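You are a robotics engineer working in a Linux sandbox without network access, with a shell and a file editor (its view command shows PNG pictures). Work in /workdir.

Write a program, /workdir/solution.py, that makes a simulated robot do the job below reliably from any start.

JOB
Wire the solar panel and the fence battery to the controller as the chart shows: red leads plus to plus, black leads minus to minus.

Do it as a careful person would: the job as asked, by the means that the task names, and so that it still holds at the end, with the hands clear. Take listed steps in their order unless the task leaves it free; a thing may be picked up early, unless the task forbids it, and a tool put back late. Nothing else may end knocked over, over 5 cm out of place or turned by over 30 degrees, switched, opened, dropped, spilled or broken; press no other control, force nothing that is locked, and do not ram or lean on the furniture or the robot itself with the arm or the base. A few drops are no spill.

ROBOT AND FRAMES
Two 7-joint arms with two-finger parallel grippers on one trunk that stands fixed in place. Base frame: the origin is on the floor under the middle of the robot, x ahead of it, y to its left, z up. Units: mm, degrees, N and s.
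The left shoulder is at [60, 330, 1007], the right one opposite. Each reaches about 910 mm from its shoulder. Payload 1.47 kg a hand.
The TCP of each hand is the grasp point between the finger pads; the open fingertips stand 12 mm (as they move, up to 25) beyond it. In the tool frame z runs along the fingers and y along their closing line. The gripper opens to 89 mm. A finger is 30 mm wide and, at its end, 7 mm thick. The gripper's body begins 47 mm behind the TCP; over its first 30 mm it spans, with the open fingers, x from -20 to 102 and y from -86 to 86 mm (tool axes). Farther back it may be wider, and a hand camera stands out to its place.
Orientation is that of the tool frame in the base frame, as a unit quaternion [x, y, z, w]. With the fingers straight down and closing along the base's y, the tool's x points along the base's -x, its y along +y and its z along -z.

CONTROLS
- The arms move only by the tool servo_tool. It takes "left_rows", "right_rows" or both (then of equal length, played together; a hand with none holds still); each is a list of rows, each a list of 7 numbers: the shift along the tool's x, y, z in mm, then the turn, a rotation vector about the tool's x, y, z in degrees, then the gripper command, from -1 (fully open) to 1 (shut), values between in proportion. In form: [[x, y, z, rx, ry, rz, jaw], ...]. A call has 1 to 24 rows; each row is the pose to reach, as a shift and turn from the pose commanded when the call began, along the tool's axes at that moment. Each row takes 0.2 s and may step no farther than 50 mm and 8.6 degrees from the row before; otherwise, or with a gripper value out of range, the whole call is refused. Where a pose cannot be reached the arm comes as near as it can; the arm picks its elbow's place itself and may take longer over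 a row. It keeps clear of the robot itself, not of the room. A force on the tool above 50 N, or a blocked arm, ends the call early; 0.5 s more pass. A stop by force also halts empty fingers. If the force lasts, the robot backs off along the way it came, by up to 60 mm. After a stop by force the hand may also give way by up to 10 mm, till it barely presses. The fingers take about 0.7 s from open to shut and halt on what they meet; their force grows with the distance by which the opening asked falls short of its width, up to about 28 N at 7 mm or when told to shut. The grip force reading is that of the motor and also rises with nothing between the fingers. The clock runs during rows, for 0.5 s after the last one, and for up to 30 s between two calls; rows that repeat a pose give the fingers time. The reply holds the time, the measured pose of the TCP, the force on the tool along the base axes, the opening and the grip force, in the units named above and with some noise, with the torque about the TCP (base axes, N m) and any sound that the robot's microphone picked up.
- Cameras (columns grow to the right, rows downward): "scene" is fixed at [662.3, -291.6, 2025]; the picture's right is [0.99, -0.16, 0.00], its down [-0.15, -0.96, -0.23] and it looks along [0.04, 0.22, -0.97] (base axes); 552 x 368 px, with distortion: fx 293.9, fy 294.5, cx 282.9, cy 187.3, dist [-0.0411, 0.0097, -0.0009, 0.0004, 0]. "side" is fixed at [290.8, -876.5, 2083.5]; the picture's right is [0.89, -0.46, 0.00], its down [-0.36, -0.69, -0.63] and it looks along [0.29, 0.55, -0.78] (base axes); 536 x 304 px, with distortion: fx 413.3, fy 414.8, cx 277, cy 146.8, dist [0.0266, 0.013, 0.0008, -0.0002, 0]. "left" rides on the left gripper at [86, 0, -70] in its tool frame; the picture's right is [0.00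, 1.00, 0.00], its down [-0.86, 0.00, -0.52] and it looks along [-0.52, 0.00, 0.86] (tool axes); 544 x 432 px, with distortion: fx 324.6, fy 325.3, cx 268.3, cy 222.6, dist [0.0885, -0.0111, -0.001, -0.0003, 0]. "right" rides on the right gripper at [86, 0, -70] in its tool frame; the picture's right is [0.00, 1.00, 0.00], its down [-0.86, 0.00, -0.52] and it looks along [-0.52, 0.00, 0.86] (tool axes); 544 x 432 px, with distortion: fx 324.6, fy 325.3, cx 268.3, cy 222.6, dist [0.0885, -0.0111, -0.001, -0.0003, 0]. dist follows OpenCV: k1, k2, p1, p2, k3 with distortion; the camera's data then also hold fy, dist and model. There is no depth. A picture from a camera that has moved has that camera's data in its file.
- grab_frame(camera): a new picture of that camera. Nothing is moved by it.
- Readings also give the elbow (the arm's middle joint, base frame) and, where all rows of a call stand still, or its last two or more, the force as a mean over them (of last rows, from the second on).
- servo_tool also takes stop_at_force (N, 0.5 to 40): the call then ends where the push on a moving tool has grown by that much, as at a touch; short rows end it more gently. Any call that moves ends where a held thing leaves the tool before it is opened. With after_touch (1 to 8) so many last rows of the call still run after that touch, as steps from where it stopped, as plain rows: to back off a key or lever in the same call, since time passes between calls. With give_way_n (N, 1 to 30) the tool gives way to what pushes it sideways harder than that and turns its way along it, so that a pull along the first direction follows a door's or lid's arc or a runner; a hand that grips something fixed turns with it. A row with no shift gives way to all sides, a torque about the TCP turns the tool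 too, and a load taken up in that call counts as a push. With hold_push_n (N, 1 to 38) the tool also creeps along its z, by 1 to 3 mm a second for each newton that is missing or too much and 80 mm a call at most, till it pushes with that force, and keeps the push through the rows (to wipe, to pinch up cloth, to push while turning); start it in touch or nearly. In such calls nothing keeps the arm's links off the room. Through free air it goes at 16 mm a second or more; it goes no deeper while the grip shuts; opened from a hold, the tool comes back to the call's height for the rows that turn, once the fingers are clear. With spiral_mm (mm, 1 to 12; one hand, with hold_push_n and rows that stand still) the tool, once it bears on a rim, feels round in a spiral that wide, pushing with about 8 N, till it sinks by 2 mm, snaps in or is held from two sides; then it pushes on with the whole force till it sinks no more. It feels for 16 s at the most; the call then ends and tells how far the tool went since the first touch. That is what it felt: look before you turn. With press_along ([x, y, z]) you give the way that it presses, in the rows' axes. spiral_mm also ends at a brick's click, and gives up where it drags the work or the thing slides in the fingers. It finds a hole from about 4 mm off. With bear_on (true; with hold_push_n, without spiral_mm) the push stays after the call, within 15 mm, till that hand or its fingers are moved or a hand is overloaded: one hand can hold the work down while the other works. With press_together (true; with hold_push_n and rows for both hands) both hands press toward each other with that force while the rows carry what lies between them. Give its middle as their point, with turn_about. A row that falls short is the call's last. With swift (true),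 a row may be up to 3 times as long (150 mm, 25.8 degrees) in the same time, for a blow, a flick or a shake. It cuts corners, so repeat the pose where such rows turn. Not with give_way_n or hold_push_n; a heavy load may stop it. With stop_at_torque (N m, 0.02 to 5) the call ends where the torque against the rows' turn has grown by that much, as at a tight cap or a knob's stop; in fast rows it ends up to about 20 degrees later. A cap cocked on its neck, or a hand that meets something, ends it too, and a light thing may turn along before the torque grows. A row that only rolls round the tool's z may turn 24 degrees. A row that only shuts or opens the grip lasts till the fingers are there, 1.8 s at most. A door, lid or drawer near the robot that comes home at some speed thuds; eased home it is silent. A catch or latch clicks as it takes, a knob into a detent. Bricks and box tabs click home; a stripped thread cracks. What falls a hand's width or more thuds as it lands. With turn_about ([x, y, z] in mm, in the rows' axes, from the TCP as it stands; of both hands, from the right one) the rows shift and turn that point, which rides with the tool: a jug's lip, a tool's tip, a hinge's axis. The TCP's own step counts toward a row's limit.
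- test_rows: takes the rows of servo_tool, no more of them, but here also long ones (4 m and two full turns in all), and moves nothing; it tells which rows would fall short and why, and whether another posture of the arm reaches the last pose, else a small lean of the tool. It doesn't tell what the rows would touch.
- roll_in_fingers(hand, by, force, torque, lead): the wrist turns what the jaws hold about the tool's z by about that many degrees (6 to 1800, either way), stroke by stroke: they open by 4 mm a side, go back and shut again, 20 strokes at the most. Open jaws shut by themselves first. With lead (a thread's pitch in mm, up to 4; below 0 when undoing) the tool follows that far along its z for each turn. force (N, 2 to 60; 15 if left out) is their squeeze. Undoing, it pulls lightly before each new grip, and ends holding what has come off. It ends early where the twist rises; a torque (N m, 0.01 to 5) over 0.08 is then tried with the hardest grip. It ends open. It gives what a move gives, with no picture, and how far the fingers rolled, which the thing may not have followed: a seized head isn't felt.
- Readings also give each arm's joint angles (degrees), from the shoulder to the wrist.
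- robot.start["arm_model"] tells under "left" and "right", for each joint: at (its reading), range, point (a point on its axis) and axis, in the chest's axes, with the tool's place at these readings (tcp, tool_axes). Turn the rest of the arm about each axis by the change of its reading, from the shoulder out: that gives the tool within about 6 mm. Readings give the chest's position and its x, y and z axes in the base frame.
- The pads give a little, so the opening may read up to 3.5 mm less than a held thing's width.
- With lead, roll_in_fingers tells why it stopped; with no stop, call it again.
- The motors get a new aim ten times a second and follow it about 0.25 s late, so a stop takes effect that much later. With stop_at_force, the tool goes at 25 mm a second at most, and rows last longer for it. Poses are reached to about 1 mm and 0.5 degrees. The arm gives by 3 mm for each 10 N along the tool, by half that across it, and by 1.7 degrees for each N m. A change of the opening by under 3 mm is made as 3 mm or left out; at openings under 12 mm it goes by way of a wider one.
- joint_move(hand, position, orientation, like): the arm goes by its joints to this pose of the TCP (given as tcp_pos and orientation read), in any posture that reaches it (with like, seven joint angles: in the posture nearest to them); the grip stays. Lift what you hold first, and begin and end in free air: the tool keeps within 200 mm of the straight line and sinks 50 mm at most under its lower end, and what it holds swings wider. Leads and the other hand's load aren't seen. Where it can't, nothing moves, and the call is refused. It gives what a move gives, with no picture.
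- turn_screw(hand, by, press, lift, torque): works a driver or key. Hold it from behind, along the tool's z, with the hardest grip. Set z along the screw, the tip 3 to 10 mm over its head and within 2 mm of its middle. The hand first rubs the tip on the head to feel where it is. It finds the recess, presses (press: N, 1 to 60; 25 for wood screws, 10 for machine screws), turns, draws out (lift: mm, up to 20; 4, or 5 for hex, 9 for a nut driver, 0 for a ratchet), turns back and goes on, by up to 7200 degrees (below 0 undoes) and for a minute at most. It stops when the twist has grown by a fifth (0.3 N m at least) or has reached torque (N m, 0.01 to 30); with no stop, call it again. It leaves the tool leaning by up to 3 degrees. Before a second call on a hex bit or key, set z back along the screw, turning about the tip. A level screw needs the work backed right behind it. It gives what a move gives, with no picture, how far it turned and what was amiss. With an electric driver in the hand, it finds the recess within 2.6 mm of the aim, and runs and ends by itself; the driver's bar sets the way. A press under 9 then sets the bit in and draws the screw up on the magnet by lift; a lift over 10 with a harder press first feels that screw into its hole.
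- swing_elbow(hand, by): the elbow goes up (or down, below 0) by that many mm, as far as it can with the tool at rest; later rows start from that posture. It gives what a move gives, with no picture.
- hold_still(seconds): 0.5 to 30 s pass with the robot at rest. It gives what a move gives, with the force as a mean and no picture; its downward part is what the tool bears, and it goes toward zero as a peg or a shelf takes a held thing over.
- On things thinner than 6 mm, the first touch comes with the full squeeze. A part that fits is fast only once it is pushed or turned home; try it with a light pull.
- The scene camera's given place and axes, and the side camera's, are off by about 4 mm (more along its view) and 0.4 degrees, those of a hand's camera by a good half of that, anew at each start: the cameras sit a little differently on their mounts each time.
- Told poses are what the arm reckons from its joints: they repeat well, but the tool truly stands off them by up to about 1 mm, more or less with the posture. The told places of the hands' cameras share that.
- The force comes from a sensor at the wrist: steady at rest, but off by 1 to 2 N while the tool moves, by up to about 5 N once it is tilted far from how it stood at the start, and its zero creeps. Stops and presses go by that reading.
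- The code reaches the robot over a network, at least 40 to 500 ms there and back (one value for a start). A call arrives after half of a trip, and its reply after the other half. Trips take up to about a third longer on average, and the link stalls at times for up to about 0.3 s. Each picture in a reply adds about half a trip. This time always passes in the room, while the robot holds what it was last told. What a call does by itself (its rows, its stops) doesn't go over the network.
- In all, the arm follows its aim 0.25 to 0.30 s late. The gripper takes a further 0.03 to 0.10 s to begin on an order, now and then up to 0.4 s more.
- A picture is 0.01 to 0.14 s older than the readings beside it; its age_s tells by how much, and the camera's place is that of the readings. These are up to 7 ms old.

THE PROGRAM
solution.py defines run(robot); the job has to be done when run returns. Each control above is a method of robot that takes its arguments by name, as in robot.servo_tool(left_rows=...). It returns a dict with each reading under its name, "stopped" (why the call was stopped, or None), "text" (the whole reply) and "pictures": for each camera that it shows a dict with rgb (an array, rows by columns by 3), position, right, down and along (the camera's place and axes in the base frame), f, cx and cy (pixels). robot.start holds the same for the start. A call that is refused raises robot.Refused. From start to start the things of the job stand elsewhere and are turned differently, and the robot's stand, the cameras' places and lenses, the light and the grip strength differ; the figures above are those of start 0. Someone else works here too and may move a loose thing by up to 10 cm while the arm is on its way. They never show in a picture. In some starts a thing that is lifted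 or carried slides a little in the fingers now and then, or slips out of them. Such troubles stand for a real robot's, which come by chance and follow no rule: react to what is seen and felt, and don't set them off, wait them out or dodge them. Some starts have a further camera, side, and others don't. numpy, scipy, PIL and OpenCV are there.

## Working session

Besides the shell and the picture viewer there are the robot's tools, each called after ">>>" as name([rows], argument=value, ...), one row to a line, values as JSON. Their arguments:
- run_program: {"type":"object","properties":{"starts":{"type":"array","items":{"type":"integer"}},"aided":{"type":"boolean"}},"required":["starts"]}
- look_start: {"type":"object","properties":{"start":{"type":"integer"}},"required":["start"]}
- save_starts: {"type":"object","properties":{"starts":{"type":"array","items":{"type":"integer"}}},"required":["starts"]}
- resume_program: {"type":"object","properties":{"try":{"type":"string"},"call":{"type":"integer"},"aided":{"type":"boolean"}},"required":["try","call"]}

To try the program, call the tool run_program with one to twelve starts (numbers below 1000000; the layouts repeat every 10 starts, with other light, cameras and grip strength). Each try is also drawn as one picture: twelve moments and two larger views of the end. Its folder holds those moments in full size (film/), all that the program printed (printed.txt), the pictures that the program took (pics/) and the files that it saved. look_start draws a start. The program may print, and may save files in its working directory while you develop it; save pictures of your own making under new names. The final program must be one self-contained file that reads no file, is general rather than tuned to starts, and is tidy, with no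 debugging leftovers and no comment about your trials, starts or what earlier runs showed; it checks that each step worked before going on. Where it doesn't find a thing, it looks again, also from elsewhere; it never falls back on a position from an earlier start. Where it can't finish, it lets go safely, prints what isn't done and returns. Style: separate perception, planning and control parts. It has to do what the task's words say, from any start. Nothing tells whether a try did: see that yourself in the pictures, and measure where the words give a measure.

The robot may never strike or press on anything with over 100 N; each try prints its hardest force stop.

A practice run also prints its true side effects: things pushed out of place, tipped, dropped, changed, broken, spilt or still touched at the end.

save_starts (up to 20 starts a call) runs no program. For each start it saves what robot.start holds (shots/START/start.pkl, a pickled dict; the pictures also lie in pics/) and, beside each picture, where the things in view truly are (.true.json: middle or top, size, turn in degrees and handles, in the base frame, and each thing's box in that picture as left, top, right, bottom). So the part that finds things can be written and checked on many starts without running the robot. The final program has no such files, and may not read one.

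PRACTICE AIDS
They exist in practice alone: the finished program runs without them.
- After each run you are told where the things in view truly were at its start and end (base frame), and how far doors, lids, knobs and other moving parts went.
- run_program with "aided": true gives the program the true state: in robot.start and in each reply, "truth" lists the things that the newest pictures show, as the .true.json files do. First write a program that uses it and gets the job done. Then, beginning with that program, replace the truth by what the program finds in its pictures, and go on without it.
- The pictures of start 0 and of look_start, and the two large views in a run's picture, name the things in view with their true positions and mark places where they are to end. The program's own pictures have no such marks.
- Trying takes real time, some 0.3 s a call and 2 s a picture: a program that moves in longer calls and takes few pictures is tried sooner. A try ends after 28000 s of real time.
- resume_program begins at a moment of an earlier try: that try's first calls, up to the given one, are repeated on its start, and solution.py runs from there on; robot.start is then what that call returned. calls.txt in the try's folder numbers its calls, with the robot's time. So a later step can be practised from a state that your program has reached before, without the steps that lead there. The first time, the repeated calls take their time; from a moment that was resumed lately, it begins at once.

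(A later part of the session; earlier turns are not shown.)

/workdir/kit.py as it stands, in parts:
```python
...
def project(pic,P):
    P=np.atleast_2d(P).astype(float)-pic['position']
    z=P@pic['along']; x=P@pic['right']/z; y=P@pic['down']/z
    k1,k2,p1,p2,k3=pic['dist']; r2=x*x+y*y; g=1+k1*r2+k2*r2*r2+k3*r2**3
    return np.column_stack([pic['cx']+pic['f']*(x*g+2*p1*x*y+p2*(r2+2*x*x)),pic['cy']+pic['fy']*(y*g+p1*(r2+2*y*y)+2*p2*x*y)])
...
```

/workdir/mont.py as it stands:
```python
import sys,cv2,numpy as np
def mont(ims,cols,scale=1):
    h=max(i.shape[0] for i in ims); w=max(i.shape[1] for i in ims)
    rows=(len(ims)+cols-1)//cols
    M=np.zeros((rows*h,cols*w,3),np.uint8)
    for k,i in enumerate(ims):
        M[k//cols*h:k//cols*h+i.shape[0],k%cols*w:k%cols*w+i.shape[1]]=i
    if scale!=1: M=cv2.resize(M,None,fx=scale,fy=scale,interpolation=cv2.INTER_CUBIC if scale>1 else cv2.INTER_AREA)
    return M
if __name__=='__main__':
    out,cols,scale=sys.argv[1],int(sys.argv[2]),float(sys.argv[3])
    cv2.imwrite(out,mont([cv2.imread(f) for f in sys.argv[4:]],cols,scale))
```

View /workdir/start0/pics/000_scene.png

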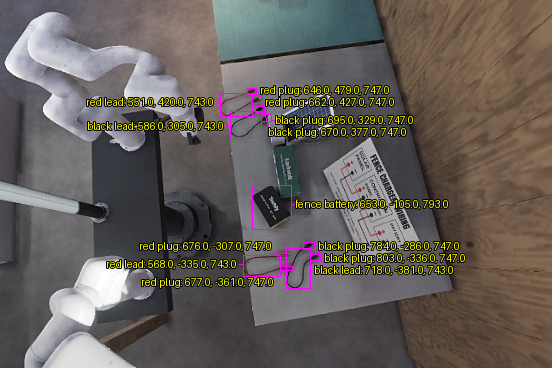

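```bash
cd /workdir && python - <<'E'
import json,glob
for s in range(10):
    T=json.load(open(glob.glob(f'shots/{s}/pics/*scene.true.json')[0]))
    T=T if isinstance(T,list) else T.get('things',T)
    print(s)
    for t in T:
        print('   ',t['name'],t.get('centre'),t.get('size'),t.get('yaw'),t.get('tilt'))
E
ls view; cat m3.py | head -40
```

```text
0
    red lead [551.0, 420.0, 743.0] None None None
    red plug [646.0, 479.0, 747.0] [14.0, 14.0, 54.0] -73.0 90
    red plug [662.0, 427.0, 747.0] [14.0, 14.0, 54.0] -73.0 90
    black lead [586.0, 305.0, 743.0] None None None
    black plug [670.0, 377.0, 747.0] [14.0, 14.0, 54.0] -63.0 90
    black plug [695.0, 329.0, 747.0] [14.0, 14.0, 54.0] -63.0 90
    red lead [568.0, -335.0, 743.0] None None None
    red plug [676.0, -307.0, 747.0] [14.0, 14.0, 54.0] -89.0 90
    red plug [677.0, -361.0, 747.0] [14.0, 14.0, 54.0] -89.0 90
    black lead [718.0, -381.0, 743.0] None None None
    black plug [784.0, -286.0, 747.0] [14.0, 14.0, 54.0] -69.0 90
    black plug [803.0, -336.0, 747.0] [14.0, 14.0, 54.0] -69.0 90
    fence battery [653.0, -105.0, 793.0] [151.0, 98.0, 106.0] -68.0 0
1
    red lead [770.0, 485.0, 743.0] None None None
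    red plug [881.0, 474.0, 747.0] [14.0, 14.0, 54.0] -110.0 90
    red plug [863.0, 423.0, 747.0] [14.0, 14.0, 54.0] -110.0 90
    black lead [542.0, 328.0, 743.0] None None None
    black plug [641.0, 377.0, 747.0] [14.0, 14.0, 54.0] -78.0 90
    black plug [652.0, 324.0, 747.0] [14.0, 14.0, 54.0] -78.0 90
    red lead [615.0, -298.0, 743.0] None None None
    red plug [726.0, -301.0, 747.0] [14.0, 14.0, 54.0] -106.0 90
    red plug [712.0, -353.0, 747.0] [14.0, 14.0, 54.0] -106.0 90
    black lead [665.0, -406.0, 743.0] None None None
    black plug [775.0, -414.0, 747.0] [14.0, 14.0, 54.0] -108.0 90
    black plug [759.0, -465.0, 747.0] [14.0, 14.0, 54.0] -108.0 90
    fence battery [749.0, -187.0, 793.0] [151.0, 98.0, 106.0] -101.0 0
2
    red lead [598.0, 600.0, 743.0] None None None
    red plug [708.0, 582.0, 747.0] [14.0, 14.0, 54.0] -113.0 90
    red plug [687.0, 532.0, 747.0] [14.0, 14.0, 54.0] -113.0 90
    black lead [576.0, 284.0, 743.0] None None None
    black plug [648.0, 369.0, 747.0] [14.0, 14.0, 54.0] -54.0 90
    black plug [679.0, 325.0, 747.0] [14.0, 14.0, 54.0] -54.0 90
    red lead [788.0, -142.0, 743.0] None None None
    red plug [890.0, -188.0, 747.0] [14.0, 14.0, 54.0] -128.0 90
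    red plug [855.0, -229.0, 747.0] [14.0, 14.0, 54.0] -128.0 90
    black lead [694.0, -511.0, 743.0] None None None
    black plug [764.0, -425.0, 747.0] [14.0, 14.0, 54.0] -53.0 90
    black plug [797.0, -468.0, 747.0] [14.0, 14.0, 54.0] -53.0 90
    fence battery [624.0, -88.0, 793.0] [151.0, 98.0, 106.0] -70.0 0
3
    red lead [604.0, 569.0, 743.0] None None None
    red plug [715.0, 558.0, 747.0] [14.0, 14.0, 54.0] -110.0 90
    red plug [697.0, 507.0, 747.0] [14.0, 14.0, 54.0] -110.0 90
    black lead [534.0, 331.0, 743.0] None None None
    black plug [641.0, 361.0, 747.0] [14.0, 14.0, 54.0] -88.0 90
    black plug [643.0, 307.0, 747.0] [14.0, 14.0, 54.0] -88.0 90
    red lead [757.0, -293.0, 743.0] None None None
    red plug [853.0, -237.0, 747.0] [14.0, 14.0, 54.0] -74.0 90
    red plug [868.0, -289.0, 747.0] [14.0, 14.0, 54.0] -73.0 90
    black lead [563.0, -403.0, 743.0] None None None
    black plug [673.0, -395.0, 747.0] [14.0, 14.0, 54.0] -100.0 90
    black plug [664.0, -448.0, 747.0] [14.0, 14.0, 54.0] -100.0 90
    fence battery [705.0, -190.0, 793.0] [151.0, 98.0, 106.0] -121.0 0
4
    red lead [716.0, 513.0, 743.0] None None None
    red plug [821.0, 549.0, 747.0] [14.0, 14.0, 54.0] -85.0 90
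    red plug [825.0, 495.0, 747.0] [14.0, 14.0, 54.0] -85.0 90
    black lead [545.0, 313.0, 743.0] None None None
    black plug [643.0, 365.0, 747.0] [14.0, 14.0, 54.0] -76.0 90
    black plug [656.0, 312.0, 747.0] [14.0, 14.0, 54.0] -76.0 90
    red lead [605.0, -337.0, 743.0] None None None
    red plug [708.0, -294.0, 747.0] [14.0, 14.0, 54.0] -81.0 90
    red plug [716.0, -347.0, 747.0] [14.0, 14.0, 54.0] -81.0 90
    black lead [567.0, -494.0, 743.0] None None None
    black plug [648.0, -418.0, 747.0] [14.0, 14.0, 54.0] -61.0 90
    black plug [674.0, -466.0, 747.0] [14.0, 14.0, 54.0] -61.0 90
    fence battery [618.0, -66.0, 793.0] [151.0, 98.0, 106.0] -54.0 0
5
    red lead [758.0, 412.0, 743.0] None None None
    red plug [842.0, 485.0, 747.0] [14.0, 14.0, 54.0] -63.0 90
    red plug [867.0, 437.0, 747.0] [14.0, 14.0, 54.0] -63.0 90
    black lead [578.0, 452.0, 743.0] None None None
    black plug [689.0, 451.0, 747.0] [14.0, 14.0, 54.0] -104.0 90
    black plug [675.0, 399.0, 747.0] [14.0, 14.0, 54.0] -104.0 90
    red lead [559.0, -270.0, 743.0] None None None
    red plug [669.0, -285.0, 747.0] [14.0, 14.0, 54.0] -111.0 90
    red plug [649.0, -335.0, 747.0] [14.0, 14.0, 54.0] -111.0 90
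    black lead [662.0, -422.0, 743.0] None None None
    black plug [772.0, -434.0, 747.0] [14.0, 14.0, 54.0] -110.0 90
    black plug [753.0, -485.0, 747.0] [14.0, 14.0, 54.0] -110.0 90
6
    red lead [665.0, 463.0, 743.0] None None None
    red plug [741.0, 544.0, 747.0] [14.0, 14.0, 54.0] -57.0 90
    red plug [771.0, 499.0, 747.0] [14.0, 14.0, 54.0] -57.0 90
    black lead [593.0, 415.0, 744.0] None None None
    black plug [703.0, 415.0, 747.0] [14.0, 14.0, 54.0] -105.0 89
    black plug [690.0, 359.0, 747.0] [14.0, 14.0, 54.0] -106.0 90
    red lead [667.0, -312.0, 743.0] None None None
    red plug [777.0, -296.0, 747.0] [14.0, 14.0, 54.0] -96.0 90
    red plug [772.0, -350.0, 747.0] [14.0, 14.0, 54.0] -96.0 90
    black lead [749.0, -511.0, 743.0] None None None
    black plug [842.0, -452.0, 747.0] [14.0, 14.0, 54.0] -72.0 90
    black plug [859.0, -503.0, 747.0] [14.0, 14.0, 54.0] -72.0 90
    fence battery [774.0, -178.0, 793.0] [151.0, 98.0, 106.0] -91.0 0
7
    red lead [581.0, 502.0, 743.0] None None None
    red plug [674.0, 562.0, 747.0] [14.0, 14.0, 54.0] -69.0 90
    red plug [688.0, 520.0, 747.0] [14.0, 14.0, 54.0] -68.0 90
    black lead [648.0, 441.0, 743.0] None None None
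    black plug [756.0, 466.0, 747.0] [14.0, 14.0, 54.0] -91.0 90
    black plug [755.0, 412.0, 747.0] [14.0, 14.0, 54.0] -91.0 90
    red lead [669.0, -348.0, 743.0] None None None
    red plug [759.0, -283.0, 747.0] [14.0, 14.0, 54.0] -68.0 90
    red plug [779.0, -334.0, 747.0] [14.0, 14.0, 54.0] -68.0 90
    black lead [801.0, -357.0, 743.0] None None None
    black plug [904.0, -306.0, 747.0] [14.0, 14.0, 54.0] -107.0 90
    black plug [888.0, -358.0, 747.0] [14.0, 14.0, 54.0] -107.0 90
8
    red lead [651.0, 501.0, 743.0] None None None
    red plug [745.0, 562.0, 747.0] [14.0, 14.0, 54.0] -71.0 90
    red plug [762.0, 510.0, 747.0] [14.0, 14.0, 54.0] -71.0 90
    black lead [625.0, 432.0, 769.0] None None None
    black plug [728.0, 388.0, 749.0] [14.0, 14.0, 54.0] 158.0 78
    black plug [688.0, 356.0, 747.0] [14.0, 14.0, 54.0] -165.0 90
    red lead [660.0, -294.0, 743.0] None None None
    red plug [772.0, -291.0, 747.0] [14.0, 14.0, 54.0] -102.0 90
    red plug [760.0, -343.0, 747.0] [14.0, 14.0, 54.0] -102.0 90
    black lead [603.0, -421.0, 743.0] None None None
    black plug [714.0, -424.0, 747.0] [14.0, 14.0, 54.0] -106.0 90
    black plug [700.0, -476.0, 747.0] [14.0, 14.0, 54.0] -106.0 90
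    fence battery [699.0, -171.0, 793.0] [151.0, 98.0, 106.0] -117.0 0
9
    red lead [615.0, 555.0, 743.0] None None None
    red plug [725.0, 570.0, 747.0] [14.0, 14.0, 54.0] -96.0 90
    red plug [719.0, 516.0, 747.0] [14.0, 14.0, 54.0] -96.0 90
    black lead [625.0, 337.0, 743.0] None None None
    black plug [710.0, 409.0, 747.0] [14.0, 14.0, 54.0] -63.0 90
    black plug [734.0, 361.0, 747.0] [14.0, 14.0, 54.0] -63.0 90
    red lead [547.0, -276.0, 743.0] None None None
    red plug [635.0, -208.0, 747.0] [14.0, 14.0, 54.0] -66.0 90
    red plug [657.0, -257.0, 747.0] [14.0, 14.0, 54.0] -66.0 90
    black lead [786.0, -461.0, 743.0] None None None
    black plug [881.0, -403.0, 747.0] [14.0, 14.0, 54.0] -72.0 90
    black plug [897.0, -454.0, 747.0] [14.0, 14.0, 54.0] -72.0 90
a.png
b.png
c.png
from kit import *
from mont import mont
log=pickle.load(open('runs/004_start4/log.pkl','rb'))
pics=[l[2] for l in log]
def un(u,v): return (543-u,431-v)
def tri(obs):
    A=np.zeros((3,3));b=np.zeros(3)
    for i,uv in obs:
        d=rays(pics[i],[un(*uv)])[0]; M=np.eye(3)-np.outer(d,d); A+=M; b+=M@pics[i]['position']
    P=np.linalg.solve(A,b); return P.round(1),[np.round(project(pics[i],P)[0]-un(*uv),1) for i,uv in obs]
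def box(im,pic,lo,hi,col=(0,255,0)):
    import itertools
    for a in range(3):
        for s,t in itertools.product((0,1),(0,1)):
            p=np.zeros((20,3)); p[:,a]=np.linspace(lo[a],hi[a],20); b,c=[(1,2),(0,2),(0,1)][a]
            p[:,b]=(lo,hi)[s][b]; p[:,c]=(lo,hi)[t][c]
            cv2.polylines(im,[(project(pic,p)*16).astype(np.int32)],False,col,1,cv2.LINE_AA,4)
def draw(pic,rot=True):
    im=pic['rgb'][...,::-1].copy()
    box(im,pic,(700,-75,740),(790,155,825)); box(im,pic,(700,188,740),(750,298,830),(255,0,255))
    P=np.array([[755,168,760],[755,318,760],[945,318,950],[945,168,950],[755,168,760]])
    cv2.polylines(im,[(project(pic,P)*16).astype(np.int32)],False,(0,255,255),1,cv2.LINE_AA,4)
    for y in (265.5,220.5,115,70,10,-35):
        cv2.circle(im,tuple((project(pic,[700,y,778])[0]*16).astype(int)),30,(0,255,0),1,cv2.LINE_AA,4)
    return cv2.rotate(im,cv2.ROTATE_180) if rot else im
ims=[draw(pics[i]) for i in (4,5,6)]
for s in (0,3,6,7,8,9):
    d=pickle.load(open(f'shots/{s}/start.pkl','rb')); ims.append(draw(d['pictures']['left' if s!=9 else 'scene'],s!=9))
cv2.imwrite('view/a.png',mont(ims,3))
```

```bash
cd /workdir && python - <<'E'
import pickle,numpy as np,cv2,glob
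from kit import *
from mont import mont
ims=[]
for d in ['009_start20','009_start11','006_start2','006_start3','009_start24','009_start15','009_start26','009_start1047','009_start8','009_start19']:
    L=pickle.load(open(f'runs/{d}/log.pkl','rb'))
    xs=np.arange(960,440,-2.0); ys=np.arange(720,-640,-2.0)
    X,Y=np.meshgrid(xs,ys,indexing='ij'); P=np.stack([X,Y,np.full_like(X,745)],-1).reshape(-1,3)
    best=np.full(len(P),-1e9); out=np.zeros((len(P),3),np.uint8)
    for tag,cam,pic,rep in L:
        if tag not in('top','dev'): continue
        uv=project(pic,P); ok=(uv[:,0]>0)&(uv[:,0]<543)&(uv[:,1]>0)&(uv[:,1]<283)|((uv[:,0]>110)&(uv[:,0]<430)&(uv[:,1]>0)&(uv[:,1]<431))
        D=P-pic['position']; sc=-np.hypot(D[:,0],D[:,1])/-D[:,2]
        ok&=(D@pic['along']>0)&(sc>best)
        im=cv2.remap(pic['rgb'],uv[:,0].reshape(X.shape).astype('f4'),uv[:,1].reshape(X.shape).astype('f4'),cv2.INTER_LINEAR).reshape(-1,3)
        out[ok]=im[ok]; best[ok]=sc[ok]
    im=out.reshape(*X.shape,3)[...,::-1].copy(); cv2.putText(im,d[4:],(5,20),0,0.7,(0,255,255),2); ims.append(im)
cv2.imwrite('view/a.png',mont(ims,2,1))
E
```

```text
(no output)
```

View /workdir/view/a.png

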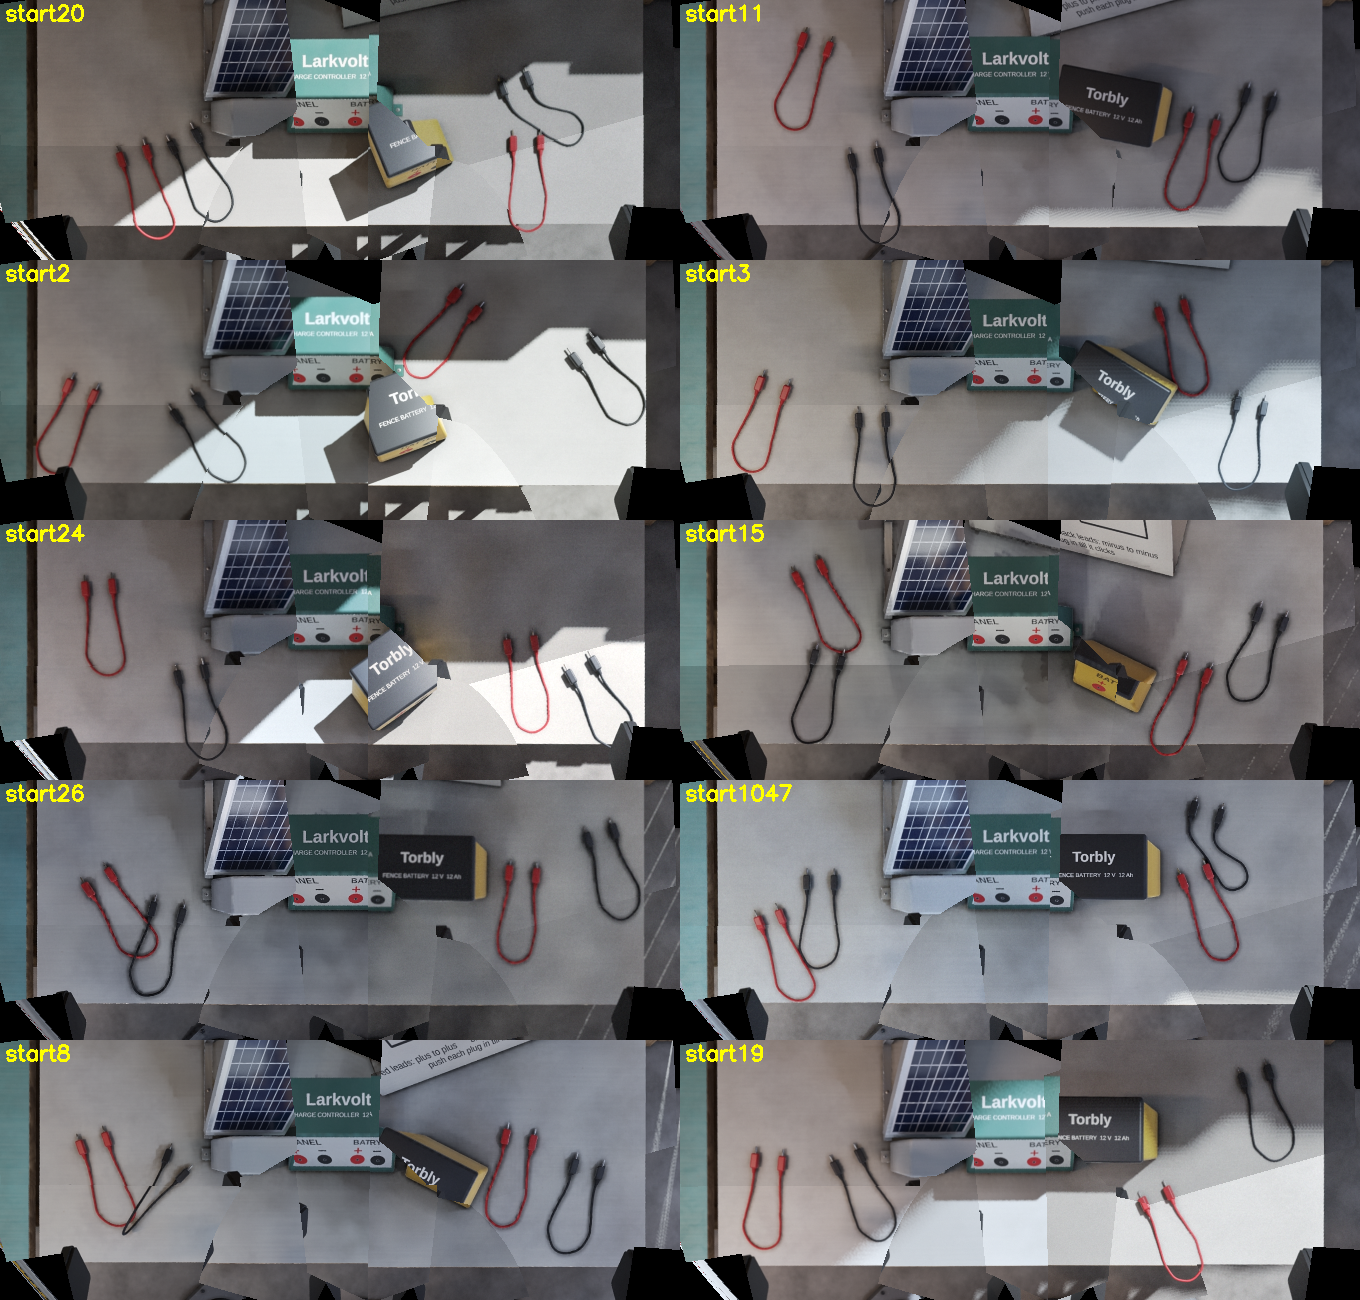

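```bash
cd /workdir && python - <<'E'
import pickle,numpy as np,glob
for d in sorted(glob.glob('runs/00[69]*')):
    L=pickle.load(open(d+'/log.pkl','rb'))
    T0=L[-1][3]['truth']
    mv={}
    for tag,cam,pic,rep in L[:-1]:
        for t in rep['truth']:
            c=[np.linalg.norm(np.subtract(t['centre'],u['centre'])) for u in T0 if u['name']==t['name']]
            if c and min(c)>3: mv[(t['name'],tuple(t['centre']),t.get('yaw'),t.get('tilt'))]=tag
    print(d,list(mv.items())[:6])
L=pickle.load(open('runs/009_start8/log.pkl','rb'))
print([t for t in L[0][3]['truth'] if t['name']=='black plug'])
print(L[-1][3].keys())
print(L[-1][3]['arm_model']['left'])
E
cat runs/005_start1/printed.txt | cut -c1-230 | tail -32
```

```text
runs/006_start2 []
runs/006_start3 []
runs/009_start1047 []
runs/009_start11 []
runs/009_start15 []
runs/009_start19 []
runs/009_start20 []
runs/009_start24 []
runs/009_start26 []
runs/009_start28 []
runs/009_start32 []
runs/009_start500053 []
runs/009_start500056 []
runs/009_start8 []
[{'name': 'black plug', 'centre': [728.0, 388.0, 749.0], 'size': [14.0, 14.0, 54.0], 'yaw': 158.0, 'tilt': 78, 'foot_top_z': [737.0, 762.0]}, {'name': 'black plug', 'centre': [688.0, 356.0, 747.0], 'size': [14.0, 14.0, 54.0], 'yaw': -165.0, 'tilt': 90, 'foot_top_z': [740.0, 754.0]}, {'name': 'black plug', 'centre': [714.0, -424.0, 747.0], 'size': [14.0, 14.0, 54.0], 'yaw': -106.0, 'tilt': 90, 'foot_top_z': [740.0, 754.0]}, {'name': 'black plug', 'centre': [700.0, -476.0, 747.0], 'size': [14.0, 14.0, 54.0], 'yaw': -106.0, 'tilt': 90, 'foot_top_z': [740.0, 754.0]}]
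dict_keys(['stopped', 'text', 'time_s', 'left_tcp_pos', 'left_orientation', 'left_ft_force', 'left_torque', 'left_width', 'left_finger_force', 'left_joint angles', 'left_elbow', 'right_tcp_pos', 'right_orientation', 'right_ft_force', 'right_torque', 'right_width', 'right_finger_force', 'right_joint angles', 'right_elbow', 'chest position', 'chest axes', 'truth', 'pictures', 'arm_model'])
{'at': [63.01, -25.41, -23.89, 117.25, -10.01, 86.35, -138.15], 'range': [[-175.0, 175.0], [-116.0, 118.0], [-175.0, 175.0], [-3.0, 181.0], [-175.0, 175.0], [-95.0, 178.0], [-175.0, 175.0]], 'point': [[60.0, 330.0, 0.0], [60.0, 330.0, 0.0], [2.9, 442.0, 264.7], [41.6, 413.0, 285.3], [308.8, 191.7, 339.2], [308.8, 191.7, 339.2], [365.3, 141.0, 242.1]], 'axis': [[0.0, 0.0, -1.0], [0.8911, 0.4539, 0.0], [0.1948, -0.3823, -0.9033], [0.6487, 0.7409, -0.1737], [-0.7432, 0.6659, 0.0648], [0.6673, 0.7448, -0.0003], [0.0011, -0.0006, 1.0]], 'slides': [False, False, False, False, False, False, False], 'tcp': [365.1, 141.1, 92.3], 'tool_axes': [[-1.0, 0.0002, 0.0011], [0.0002, 1.0, 0.0006], [-0.0011, 0.0006, -1.0]]}
   probe [([534.0, 355.0, 747.0], -16.0, 90), ([679.0, 114.0, 778.0], -89.0, 90)]
probe (0, 1.5) depth 3.8 t 38.0 p [656.5 114.3 801.5] f [-4.3 -1.8  0.3] w 14.0 q [ 60  47 -34  97 139  -7 -98] |  | []
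probe (0, -1.5) depth -0.0 t 43.7 p [652.7 115.9 799.5] f [-0.9  0.3 -0.1] w 14.0 q [ 61  48 -35  98 139  -6 -96] | eft hand): the force on the tool changed by as much as was a | []
probe (0, 2.5) depth 4.2 t 49.7 p [656.9 114.  801.9] f [-5.4 -0.4 -0.5] w 14.0 q [ 59  47 -32  97 136  -8 -96] |  | []
probe (0, -2.5) depth 0.3 t 55.4 p [653.  114.8 797.1] f [-1.   0.2  0.2] w 14.0 q [ 60  48 -33  98 136  -7 -95] | eft hand): the force on the tool changed by as much as was a | []
near t 58.1 p [647.2 114.9 797.8] f [-0.3  0.1 -0.3] w 14.0 q [ 65  48 -39 100 139  -4 -94] |  | []
   near [([534.0, 355.0, 747.0], -16.0, 90), ([668.0, 115.0, 774.0], -90.0, 90)]
probe (0, -4) depth -0.3 t 61.1 p [652.4 114.9 797.4] f [-0.8 -0.2  0.1] w 14.0 q [ 64  49 -38  99 138  -5 -93] | eft hand): the force on the tool changed by as much as was a | []
   probe [([534.0, 355.0, 747.0], -16.0, 90), ([673.0, 115.0, 774.0], -90.0, 90)]
probe (1.5, 0) depth 0.3 t 66.5 p [653.  116.2 801.2] f [-0.6 -0.3 -0.2] w 14.0 q [ 62  47 -35  99 135  -6 -93] | eft hand): the force on the tool changed by as much as was a | []
probe (-1.5, 0) depth 0.8 t 72.2 p [653.5 114.6 800.8] f [-0.8  0.3  0.1] w 14.0 q [ 62  48 -35  99 134  -6 -92] | eft hand): the force on the tool changed by as much as was a | []
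probe (2.5, 0) depth -0.1 t 77.4 p [652.6 116.9 799.9] f [-0.8  0.3 -0.4] w 14.0 q [ 63  48 -36 100 134  -6 -91] | eft hand): the force on the tool changed by as much as was a | []
probe (-2.5, 0) depth 3.9 t 83.6 p [656.6 114.1 801.9] f [-1.6  1.6  0.1] w 14.0 q [ 60  48 -34  98 132  -7 -90] | eft hand): the force on the tool changed by as much as was a | []
probe (0, 4) depth 4.8 t 89.7 p [657.5 114.  802.4] f [-5.9  1.1 -2. ] w 14.0 q [ 59  47 -31  98 130  -8 -89] |  | []
spiral t 92.6 p [666.8 114.2 802.6] f [-1.5  0.5 -0.9] w 14.0 q [ 54  47 -27  96 126 -10 -88] | ft hand): it sank and bears again, or is held from two sides | ['the left tool went since the first touch: [9.5, 0.3, 0.0]', 'heard: s
   spiral [([534.0, 355.0, 747.0], -17.0, 90), ([687.0, 114.0, 779.0], -90.0, 89)]
pull t 94.7 p [666.7 114.3 802.4] f [ 7.7 -1.  -3.1] w 14.0 q [ 56  47 -29  96 127  -9 -88] |  | []
   done [([534.0, 355.0, 747.0], -17.0, 90), ([687.0, 115.0, 778.0], -90.0, 90)]
above t 103.3 p [529.5 339.2 859.7] f [-0.8 -0.1  0.1] w 30.8 q [ 27  34 -18  94 161 -52 -84] |  | []
down t 105.8 p [529.9 339.8 770.5] f [-0.2 -0.1  0.1] w 30.8 q [ 24  42 -12  97 155 -43 -73] |  | []
shut t 107.5 p [529.7 339.8 770.3] f [-0.2 -0.2  0.2] w 14.0 q [ 24  42 -12  97 155 -43 -73] |  | []
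   lift [([534.0, 355.0, 787.0], -17.0, 90), ([687.0, 115.0, 778.0], -90.0, 90)]
c1 t 114.4 p [584.4 265.2 801.4] f [ 0.2 -0.1 -0.2] w 14.0 q [  -3   30   20  107  141  -24 -134] |  | []
   mid [([601.0, 265.0, 778.0], -90.0, 90), ([687.0, 115.0, 778.0], -90.0, 90)]
near t 116.7 p [651.3 266.  801.2] f [-0.2 -0.3 -0.2] w 14.0 q [  -5   43   23   86  143  -33 -143] |  | []
   near [([667.0, 266.0, 778.0], -90.0, 90), ([687.0, 115.0, 778.0], -90.0, 90)]
probe (0, 0) depth 4.9 t 120.4 p [661.7 265.3 801.1] f [-6.2 -0.7  0.8] w 14.0 q [  -5   46   24   81  143  -36 -144] |  | []
   probe [([678.0, 266.0, 778.0], -90.0, 90), ([687.0, 115.0, 778.0], -90.0, 90)]
push t 124.5 p [671.2 265.2 801.4] f [-21.2   0.9   5.8] w 14.0 q [  -5   49   26   76  142  -39 -146] |  | ['heard: snap']
   pushed [([687.0, 265.0, 778.0], -90.0, 89), ([687.0, 115.0, 778.0], -90.0, 90)]
pull t 128.1 p [670.5 265.6 800.6] f [ 6.7 -0.4 -3.8] w 14.0 q [  -5   47   25   79  141  -36 -144] |  | []
   done [([687.0, 265.0, 778.0], -90.0, 91), ([687.0, 115.0, 778.0], -90.0, 90)]
```

```bash
mkdir -p /workdir/old && cd /workdir && mv exp*.py m[123].py old/ && cat > ctl.py <<'E'
import numpy as np, cv2, pickle
from scipy.spatial.transform import Rotation
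UP=np.array([0,0,1.])
def heading_vector(h):
    a=np.radians(h); return np.array([np.cos(a),np.sin(a),0.])
def tool_frame(heading,tilt):
    h=heading_vector(heading); t=np.radians(tilt)
    z=h*np.sin(t)-UP*np.cos(t); x=h*np.cos(t)+UP*np.sin(t)
    return np.column_stack([x,np.cross(z,x),z])
def grip_pose(c,heading,tilt):
    R=tool_frame(heading,tilt)
    corner=np.array(c,float)+heading_vector(heading)*(8-30*np.cos(np.radians(tilt)))-5.5*UP
    return corner-R@[-15,0,25],R
def jaw_for(w): return float(np.clip(1-2*w/89,-1,1))
class Arm:
    def __init__(s,robot,name):
        s.robot=robot; s.name=name; s.side=1 if name=='left' else -1; s.jaw=-1.; s.read(robot.start)
    def read(s,rep):
        s.rep=rep; s.p=np.array(rep[s.name+'_tcp_pos'],float); s.R=Rotation.from_quat(rep[s.name+'_orientation']).as_matrix()
        s.f=np.array(rep[s.name+'_ft_force']); s.w=rep[s.name+'_width']; s.q=np.array(rep[s.name+'_joint angles'])
        return rep
    def move(s,*poses,step=30,turn=7,rest=0,**kw):
        way=[]; p0,R0=s.p,s.R
        for p,R in poses:
            rv=Rotation.from_matrix(R0.T@R).as_rotvec(degrees=True)
            n=int(max(1,np.ceil(np.linalg.norm(p-p0)/step),np.ceil(np.linalg.norm(rv)/turn)))
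            way+=[(p0+(p-p0)*k/n,R0@Rotation.from_rotvec(rv*k/n,degrees=True).as_matrix()) for k in range(1,n+1)]
            p0,R0=p,R
        way+=[(p0,R0)]*rest
        for i in range(0,len(way),24):
            rows=[[*(s.R.T@(p-s.p)).tolist(),*Rotation.from_matrix(s.R.T@R).as_rotvec(degrees=True).tolist(),s.jaw] for p,R in way[i:i+24]]
            rep=s.read(s.robot.servo_tool(**{s.name+'_rows':rows},**kw))
            if rep['stopped'] or np.linalg.norm(s.p-way[i:i+24][-1][0])>12: return False
        return True
    def shift(s,d,**kw): return s.move((s.p+d,s.R),**kw)
    def grip(s,w):
        s.jaw=jaw_for(w); s.move(rest=2)
    def swing(s,p,heading,tilt):
        az=np.degrees(np.arctan2(p[1]-330*s.side,p[0]-60))
        like=[-s.side*az,10,0,110,0,30,s.side*(heading-az)]
        s.read(s.robot.joint_move(hand=s.name,position=[float(v) for v in p],orientation=Rotation.from_matrix(tool_frame(heading,tilt)).as_quat().tolist(),like=[float(v) for v in like]))
LOG=[]
def snap(robot,cam,tag=''):
    rep=robot.grab_frame(camera=cam); pic=rep['pictures'][cam]
    LOG.append((tag,cam,dict(pic),{k:v for k,v in rep.items() if k!='pictures'}))
    pickle.dump(LOG,open('log.pkl','wb'))
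    return rep
def brief(A,tag):
    r=A.rep; print(tag,'t',r['time_s'],'p',A.p,'f',A.f,'w',A.w,'q',np.round(A.q).astype(int),'|',(r['stopped'] or '')[25:70],[l for l in r['text'].split('\n') if l.startswith(('heard','the'))])
E
cat > exp6.py <<'E'
def plugs(T,col,side): return [t for t in T if t['name']==col+' plug' and (t['centre'][1]-40)*side>0]
def look_at(A,c,tag):
    R=tool_frame(0,31); A.move((np.array([A.p[0],A.p[1],max(A.p[2],900)]),A.R)); A.move((np.array([min(c[0],830),c[1],1000])-R@[86,0,-70],R),step=45)
    return snap(A.robot,A.name,tag)['truth']
def pick(A,t,tilt):
    h=(t['yaw']+90+180)%360-180; c=np.array(t['centre'],float)
    p,R=grip_pose(c,h,tilt); A.jaw=jaw_for(31)
    A.move((np.array([*p[:2],900]),R),(p+12*UP,R),step=40); A.move((p-6*UP,R),step=2,stop_at_force=4); brief(A,'touch %.1f'%(A.p[2]-p[2]))
    A.shift(1.5*UP); A.grip(0); z=A.p[2]-p[2]; brief(A,'shut'); return c,h,z
def insert(A,s,h,tilt,dz):
    n=heading_vector(h); p,R=grip_pose(np.array(s)-27*n+dz*UP,h,tilt)
    A.move((p-25*n+10*UP,R),(p-5*n,R),step=15); snap(A.robot,A.name,'near'); A.move((p-4*n,R))
    A.move((p+7*n,R),step=1.5,stop_at_force=7); brief(A,'probe %.1f'%((A.p-p)@n))
    A.move(rest=2,hold_push_n=22,spiral_mm=5,press_along=(A.R.T@n).tolist()); brief(A,'spiral %.1f'%((A.p-p)@n))
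    A.shift(-4*n,step=1,rest=2); brief(A,'pull'); A.shift(2*n)
    A.grip(24); A.shift(-25*n+60*UP,step=15)
def wire(A,col,sa,sb,hb,T,lean,lane,over):
    P=plugs(T,col,A.side); T=look_at(A,np.mean([t['centre'] for t in P],0),'lead')
    P=sorted(plugs(T,col,A.side),key=lambda t:t['centre'][1]*A.side); tilt=20 if P[0]['centre'][0]<790 else 42
    c,h,dz=pick(A,P[0],tilt)
    way=[([c[0],c[1],800],h),([lane,c[1]-A.side*30,812],-A.side*lean),([lane,sa[1]-A.side*over,812],-A.side*lean),([lane,sa[1],805],0)]
    for k,(q,hh) in enumerate(way):
        A.move(grip_pose(q,hh,tilt),step=20,turn=6)
        if k: print('   tow',k,[(t['centre'],t['yaw']+90) for t in snap(A.robot,'scene','tow')['truth'] if t['name']==col+' plug' and (t['centre'][1]-40)*A.side>0])
    insert(A,sa,0,tilt,dz+0.5)
    T=look_at(A,[600,sa[1]+A.side*190],'second')
    P=[t for t in plugs(T,col,A.side) if t['centre'][2]<770]; print('second',[(t['centre'],t['yaw']+90,t['tilt']) for t in P])
    c,h,dz=pick(A,P[0],20)
    A.move(grip_pose([c[0],c[1],805],h,20),grip_pose(np.array(sb)-60*heading_vector(hb)+25*UP,hb,20),step=20)
    insert(A,sb,hb,20,dz+0.5)
    T=look_at(A,[600,(sa[1]+sb[1])/2],'done'); print([(t['name'],t['centre'],t.get('yaw')) for t in T if 'lead' not in t['name']])
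def run(robot):
    L=Arm(robot,'left'); R=Arm(robot,'right')
    L.swing([450,450,1050],10,20); R.swing([450,-450,1050],-10,20)
    T=snap(robot,'scene')['truth']+robot.start['truth']
    b=[t for t in T if 'batt' in t['name']][0]; hb=b['yaw']+90; n=heading_vector(hb); l=heading_vector(hb+90); f=np.array([*b['centre'][:2],778])-49*n
    T=snap(robot,'scene')['truth']
    wire(R,'red',[700,10,778],f+22.5*l,hb,T,55,645,0)
    wire(R,'black',[700,-35,778],f-22.5*l,hb,T,55,645,0)
    R.shift(120*UP); R.swing([450,-450,1050],-10,20)
    wire(L,'black',[700,70,778],[700,220.5,778],0,T,55,645,0)
    wire(L,'red',[700,115,778],[700,265.5,778],0,T,55,645,0)
E
cat ctl.py exp6.py > solution.py
```

```text
(no output)
```

>>> run_program(starts=[1], aided=true)

```text
start 1: the program ran to its end; ended at 334 s after 178 calls; force stops 4, the hardest at 54 N; side effects: none; picture: runs/010_start1/film.png
truly, at the start (base frame, mm): red lead middle [770.0, 485.0, 743.0]; red plug middle [881.0, 474.0, 747.0], turned -110.0 degrees; red plug middle [863.0, 423.0, 747.0], turned -110.0 degrees; black lead middle [542.0, 328.0, 743.0]; black plug middle [641.0, 377.0, 747.0], turned -78.0 degrees; black plug middle [652.0, 324.0, 747.0], turned -78.0 degrees; red lead middle [615.0, -298.0, 743.0]; red plug middle [726.0, -301.0, 747.0], turned -106.0 degrees; red plug middle [712.0, -353.0, 747.0], turned -106.0 degrees; black lead middle [665.0, -406.0, 743.0]; black plug middle [775.0, -414.0, 747.0], turned -108.0 degrees; black plug middle [759.0, -465.0, 747.0], turned -108.0 degrees; fence battery middle [749.0, -187.0, 793.0], turned -101.0 degrees
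truly, at the end (base frame, mm): red lead middle [584.0, 190.0, 761.0]; red plug middle [686.0, 265.0, 778.0], turned -89.0 degrees; red plug middle [687.0, 115.0, 778.0], turned -90.0 degrees; black lead middle [583.0, 146.0, 759.0]; black plug middle [687.0, 220.0, 778.0], turned -90.0 degrees; black plug middle [683.0, 70.0, 778.0], turned -90.0 degrees; red lead middle [612.0, -277.0, 743.0]; red plug middle [726.0, -299.0, 747.0], turned -107.0 degrees; red plug middle [703.0, -313.0, 747.0], turned -95.0 degrees; black lead middle [586.0, -105.0, 751.0]; black plug middle [687.0, -35.0, 778.0], turned -90.0 degrees; black plug middle [686.0, -204.0, 747.0], turned -122.0 degrees; fence battery middle [753.0, -135.0, 793.0], turned -162.0 degrees
t 242.1 p [672.6 220.5 801.1] f [ 7.3 -0.9 -4.5] w 14.0 q [  4  32   7 108 -16  23  24] |  []
[('red plug', [881.0, 474.0, 747.0], -110.0), ('red plug', [863.0, 423.0, 747.0], -110.0), ('black plug', [687.0, 220.0, 778.0], -90.0), ('black plug', [683.0, 70.0, 778.0], -90.0), ('red plug', [726.0, -299.0, 747.0], -107.0), ('red plug', [703.0, -313.0, 747.0], -95.0), ('black plug', [687.0, -35.0, 778.0], -90.0), ('black plug', [686.0, -204.0, 747.0], -122.0), ('fence battery', [753.0, -135.0, 793.0], -162.0)]
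touch -2.3 t 258.8 p [844.7 429.5 767.8] f [0.1 0.  0.4] w 31.2 q [-32  68  34  71  -8  13 -40] | nd): the force on the tool changed by as much []
shut t 261.2 p [844.6 429.5 769.1] f [ 0.  -0.1  0.1] w 14.0 q [-32  68  34  71  -8  13 -40] |  []
   tow 1 [([733.0, 484.0, 747.0], -23.0), ([645.0, 395.0, 813.0], -55.0)]
   tow 2 [([685.0, 386.0, 747.0], 46.0), ([646.0, 115.0, 813.0], -54.0)]
   tow 3 [([638.0, 299.0, 747.0], 41.0), ([644.0, 116.0, 804.0], 0.0)]
probe 4.5 t 278.8 p [657.6 114.2 800.4] f [-6.  -0.2  1.6] w 14.0 q [ 52  42 -21 111  70 -12 -33] |  []
spiral 14.9 t 281.8 p [668.  114.2 801.3] f [-1.6  0.1 -0.9] w 14.0 q [ 61  46 -34 109  68  -2 -26] | nd): it sank and bears again, or is held from ['the left tool went since the first touch: [10.3, -0.1, 0.9]', 'heard: snap']
pull t 283.7 p [667.8 114.3 801.1] f [ 8.1 -1.3 -4. ] w 14.0 q [ 60  45 -33 109  69  -3 -28] |  []
second [([638.0, 297.0, 747.0], 46.0, 90)]
touch -1.6 t 296.7 p [627.4 286.  768.5] f [-0.1 -0.5  0.3] w 31.2 q [ 67  58 -62 112  56  37  22] | and): the force on the tool changed by as muc []
shut t 300.0 p [627.3 286.1 769.6] f [-0.1 -0.2 -0.5] w 14.0 q [ 67  58 -63 113  56  37  22] |  []
probe 6.1 t 307.5 p [664.5 265.3 800.3] f [-2.9  0.1  0.4] w 14.0 q [ 53  43 -49 110  58  30 -31] |  []
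spiral 12.9 t 324.8 p [671.3 266.  801.5] f [-9.7  2.5 -7.2] w 14.0 q [ 49  42 -46 108  55  31 -30] |  ['the left tool went since the first touch: [6.0, 0.8, 0.7]', 'heard: snap']
pull t 326.7 p [671.2 265.9 801.2] f [  1.8   2.7 -11.8] w 14.0 q [ 49  42 -46 109  56  30 -30] |  []
[('red plug', [686.0, 265.0, 778.0], -89.0), ('red plug', [687.0, 115.0, 778.0], -90.0), ('black plug', [687.0, 220.0, 778.0], -90.0), ('black plug', [683.0, 70.0, 778.0], -90.0), ('red plug', [726.0, -299.0, 747.0], -107.0), ('red plug', [703.0, -313.0, 747.0], -95.0), ('black plug', [687.0, -35.0, 778.0], -90.0), ('black plug', [686.0, -204.0, 747.0], -122.0), ('fence battery', [753.0, -135.0, 793.0], -162.0)]
```

```bash
cd /workdir && cut -c1-200 runs/010_start1/printed.txt | head -48
```

```text
touch 56.3 t 13.7 p [ 713.2 -296.5  826.4] f [-0.3 -0.7  0.7] w 30.4 q [  5  34  -2 101 -12  27  30] | and): the force on the tool changed by as muc []
shut t 16.1 p [ 713.3 -296.2  827.5] f [0.1 0.2 0. ] w 0.0 q [  6  34  -2 101 -13  27  30] |  []
   tow 1 [([726.0, -301.0, 747.0], -16.0), ([712.0, -353.0, 747.0], -16.0)]
   tow 2 [([726.0, -301.0, 747.0], -16.0), ([712.0, -353.0, 747.0], -16.0)]
   tow 3 [([726.0, -301.0, 747.0], -16.0), ([712.0, -353.0, 747.0], -16.0)]
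probe 6.9 t 32.3 p [665.3  10.  858.8] f [0.1 0.3 0.2] w 0.0 q [ 32  39  -1  86 -16  39  43] |  []
spiral 86.3 t 44.9 p [744.7  10.2 860.3] f [-1.9  0.6  3.3] w 0.0 q [ 28  56   0  57 -13  51  35] |  []
pull t 46.8 p [741.9   9.4 860.4] f [1.9 0.4 3.8] w 0.0 q [ 29  54   0  59 -13  50  36] |  []
second [([726.0, -301.0, 747.0], -16.0, 90), ([712.0, -353.0, 747.0], -16.0, 90)]
touch 50.8 t 57.6 p [ 717.9 -303.4  820.9] f [-0.2 -1.7  0.9] w 30.8 q [ 10  35  -8 102  -5  24  26] | and): the force on the tool changed by as muc []
shut t 60.0 p [ 718.4 -302.4  822.1] f [-0.2  0.1  0.3] w 0.0 q [ 11  35  -8 102  -6  24  26] |  []
probe -6.3 t 67.7 p [ 657.5 -149.7  845. ] f [-6.1 -1.4 -6.4] w 0.0 q [ 27  28 -10 106 -11  31  39] | and): the force on the tool changed by as muc []
spiral -2.3 t 84.5 p [ 660.7 -154.4  843.9] f [-7.9 -5.7 -4.6] w 0.0 q [ 28  30 -10 101 -12  38  38] |  ['the right tool went since the first touch: [3.0, -4.6, -0.8]']
pull t 86.6 p [ 659.1 -151.7  846.8] f [-4.5 -4.2 -3.2] w 0.0 q [ 28  30 -10 102 -12  38  39] |  []
[('red plug', [881.0, 474.0, 747.0], -110.0), ('red plug', [863.0, 423.0, 747.0], -110.0), ('black plug', [641.0, 377.0, 747.0], -78.0), ('black plug', [652.0, 324.0, 747.0], -78.0), ('red plug', [726
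touch -1.3 t 103.3 p [ 761.4 -409.3  768.8] f [-0.4  0.2  0.9] w 30.8 q [ 0 49 -7 86  0 26 14] | hand): the force on the tool changed by as mu []
shut t 106.4 p [ 761.6 -409.1  769.8] f [-0.2  0.2  0.3] w 14.0 q [ 0 49 -7 86  0 26 14] |  []
   tow 1 [([645.0, -385.0, 813.0], 55.0), ([750.0, -467.0, 747.0], 19.0)]
   tow 2 [([644.0, -36.0, 811.0], 55.0), ([676.0, -360.0, 749.0], -62.0)]
   tow 3 [([644.0, -35.0, 806.0], 0.0), ([663.0, -323.0, 749.0], -68.0)]
probe 4.7 t 123.7 p [663.1 -34.5 801.1] f [-5.3 -0.9  0.5] w 14.0 q [ 33  40  -6  95 -11  29  38] |  []
spiral 14.8 t 126.7 p [673.2 -34.1 802.1] f [-1.4 -0.4 -0.2] w 14.0 q [ 32  42  -6  90 -10  33  36] | and): it sank and bears again, or is held fro ['the right tool went since the first touch: [10.2, 
pull t 128.5 p [673.  -34.3 801.9] f [ 8.   2.  -3.3] w 14.0 q [ 32  42  -6  91 -10  32  36] |  []
second [([663.0, -323.0, 749.0], -68.0, 89)]
touch -0.7 t 141.5 p [ 657.5 -309.2  771.4] f [0.2 0.  2.6] w 31.2 q [ 24  38 -20 103 -12  37  87] | hand): the force on the tool changed by as mu []
shut t 143.8 p [ 657.3 -309.   772.3] f [0.4 0.6 1. ] w 14.8 q [ 24  38 -20 103 -12  37  87] |  []
probe -1.7 t 151.4 p [ 654.1 -191.3  800.9] f [-1.4 -0.1  0.8] w 14.8 q [ 18  30  -4 112 -17  22  41] | and): the force on the tool changed by as muc []
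spiral 17.9 t 155.9 p [ 671.6 -204.   803.3] f [-0.5 -1.   0.7] w 14.4 q [ 14  33  -2 104 -14  29  35] | and): the force on the tool passed its limit  ['the right tool went since the first touch: [17.
pull t 157.9 p [ 667.5 -203.5  802.5] f [0.4 0.3 0.5] w 14.4 q [ 14  32  -2 105 -14  29  35] |  []
[('red plug', [881.0, 474.0, 747.0], -110.0), ('red plug', [863.0, 423.0, 747.0], -110.0), ('black plug', [641.0, 377.0, 747.0], -78.0), ('black plug', [652.0, 324.0, 747.0], -78.0), ('red plug', [726
touch -1.9 t 176.3 p [637.7 321.  768.2] f [ 0.  -0.3  0. ] w 30.8 q [  4  29  -4 121 -15  10  27] | nd): the force on the tool changed by as much []
shut t 178.7 p [637.5 320.9 769. ] f [-0.1 -0.2  0.1] w 14.0 q [  4  29  -4 121 -15  10  27] |  []
   tow 1 [([702.0, 382.0, 748.0], -23.0), ([646.0, 295.0, 814.0], -55.0)]
   tow 2 [([690.0, 335.0, 747.0], 44.0), ([646.0, 70.0, 813.0], -55.0)]
   tow 3 [([636.0, 249.0, 747.0], 42.0), ([646.0, 71.0, 806.0], 0.0)]
probe 5.9 t 194.9 p [664.3  69.9 800.6] f [ 2.7 -1.2 -1.7] w 14.0 q [ 26  37  -2  99 -15  26  37] | nd): the force on the tool changed by as much []
spiral 9.9 t 212.2 p [668.3  68.9 801.1] f [-11.7  10.1  -1.2] w 14.0 q [ 26  38  -2  97 -14  28  37] |  ['the left tool went since the first touch: [2.2, -0.7, 0.5]']
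pull t 214.0 p [668.2  68.9 800.9] f [-3.6  7.9 -4.3] w 14.0 q [ 26  38  -2  98 -14  27  38] |  []
second [([636.0, 247.0, 747.0], 46.0, 90)]
touch -2.0 t 226.7 p [625.9 236.7 768.1] f [-0.2  0.1  0.3] w 30.8 q [ 23  32 -11 113 -25  28  82] | and): the force on the tool changed by as muc []
shut t 228.8 p [626.  236.2 769.3] f [ 0.1  0.  -0.2] w 14.0 q [ 23  32 -11 113 -25  28  82] |  []
probe 5.8 t 236.3 p [664.2 220.6 799.8] f [-2.9 -0.2 -1.3] w 14.0 q [  5  30   5 112 -18  18  26] |  []
spiral 14.4 t 240.2 p [672.8 220.4 801.3] f [-1.5  0.  -0.9] w 14.0 q [  4  32   7 108 -16  24  23] | nd): it sank and bears again, or is held from ['the left tool went since the first touch: [7.3, -0
pull t 242.1 p [672.6 220.5 801.1] f [ 7.3 -0.9 -4.5] w 14.0 q [  4  32   7 108 -16  23  24] |  []
[('red plug', [881.0, 474.0, 747.0], -110.0), ('red plug', [863.0, 423.0, 747.0], -110.0), ('black plug', [687.0, 220.0, 778.0], -90.0), ('black plug', [683.0, 70.0, 778.0], -90.0), ('red plug', [726.
touch -2.3 t 258.8 p [844.7 429.5 767.8] f [0.1 0.  0.4] w 31.2 q [-32  68  34  71  -8  13 -40] | nd): the force on the tool changed by as much []
shut t 261.2 p [844.6 429.5 769.1] f [ 0.  -0.1  0.1] w 14.0 q [-32  68  34  71  -8  13 -40] |  []
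   tow 1 [([733.0, 484.0, 747.0], -23.0), ([645.0, 395.0, 813.0], -55.0)]
```

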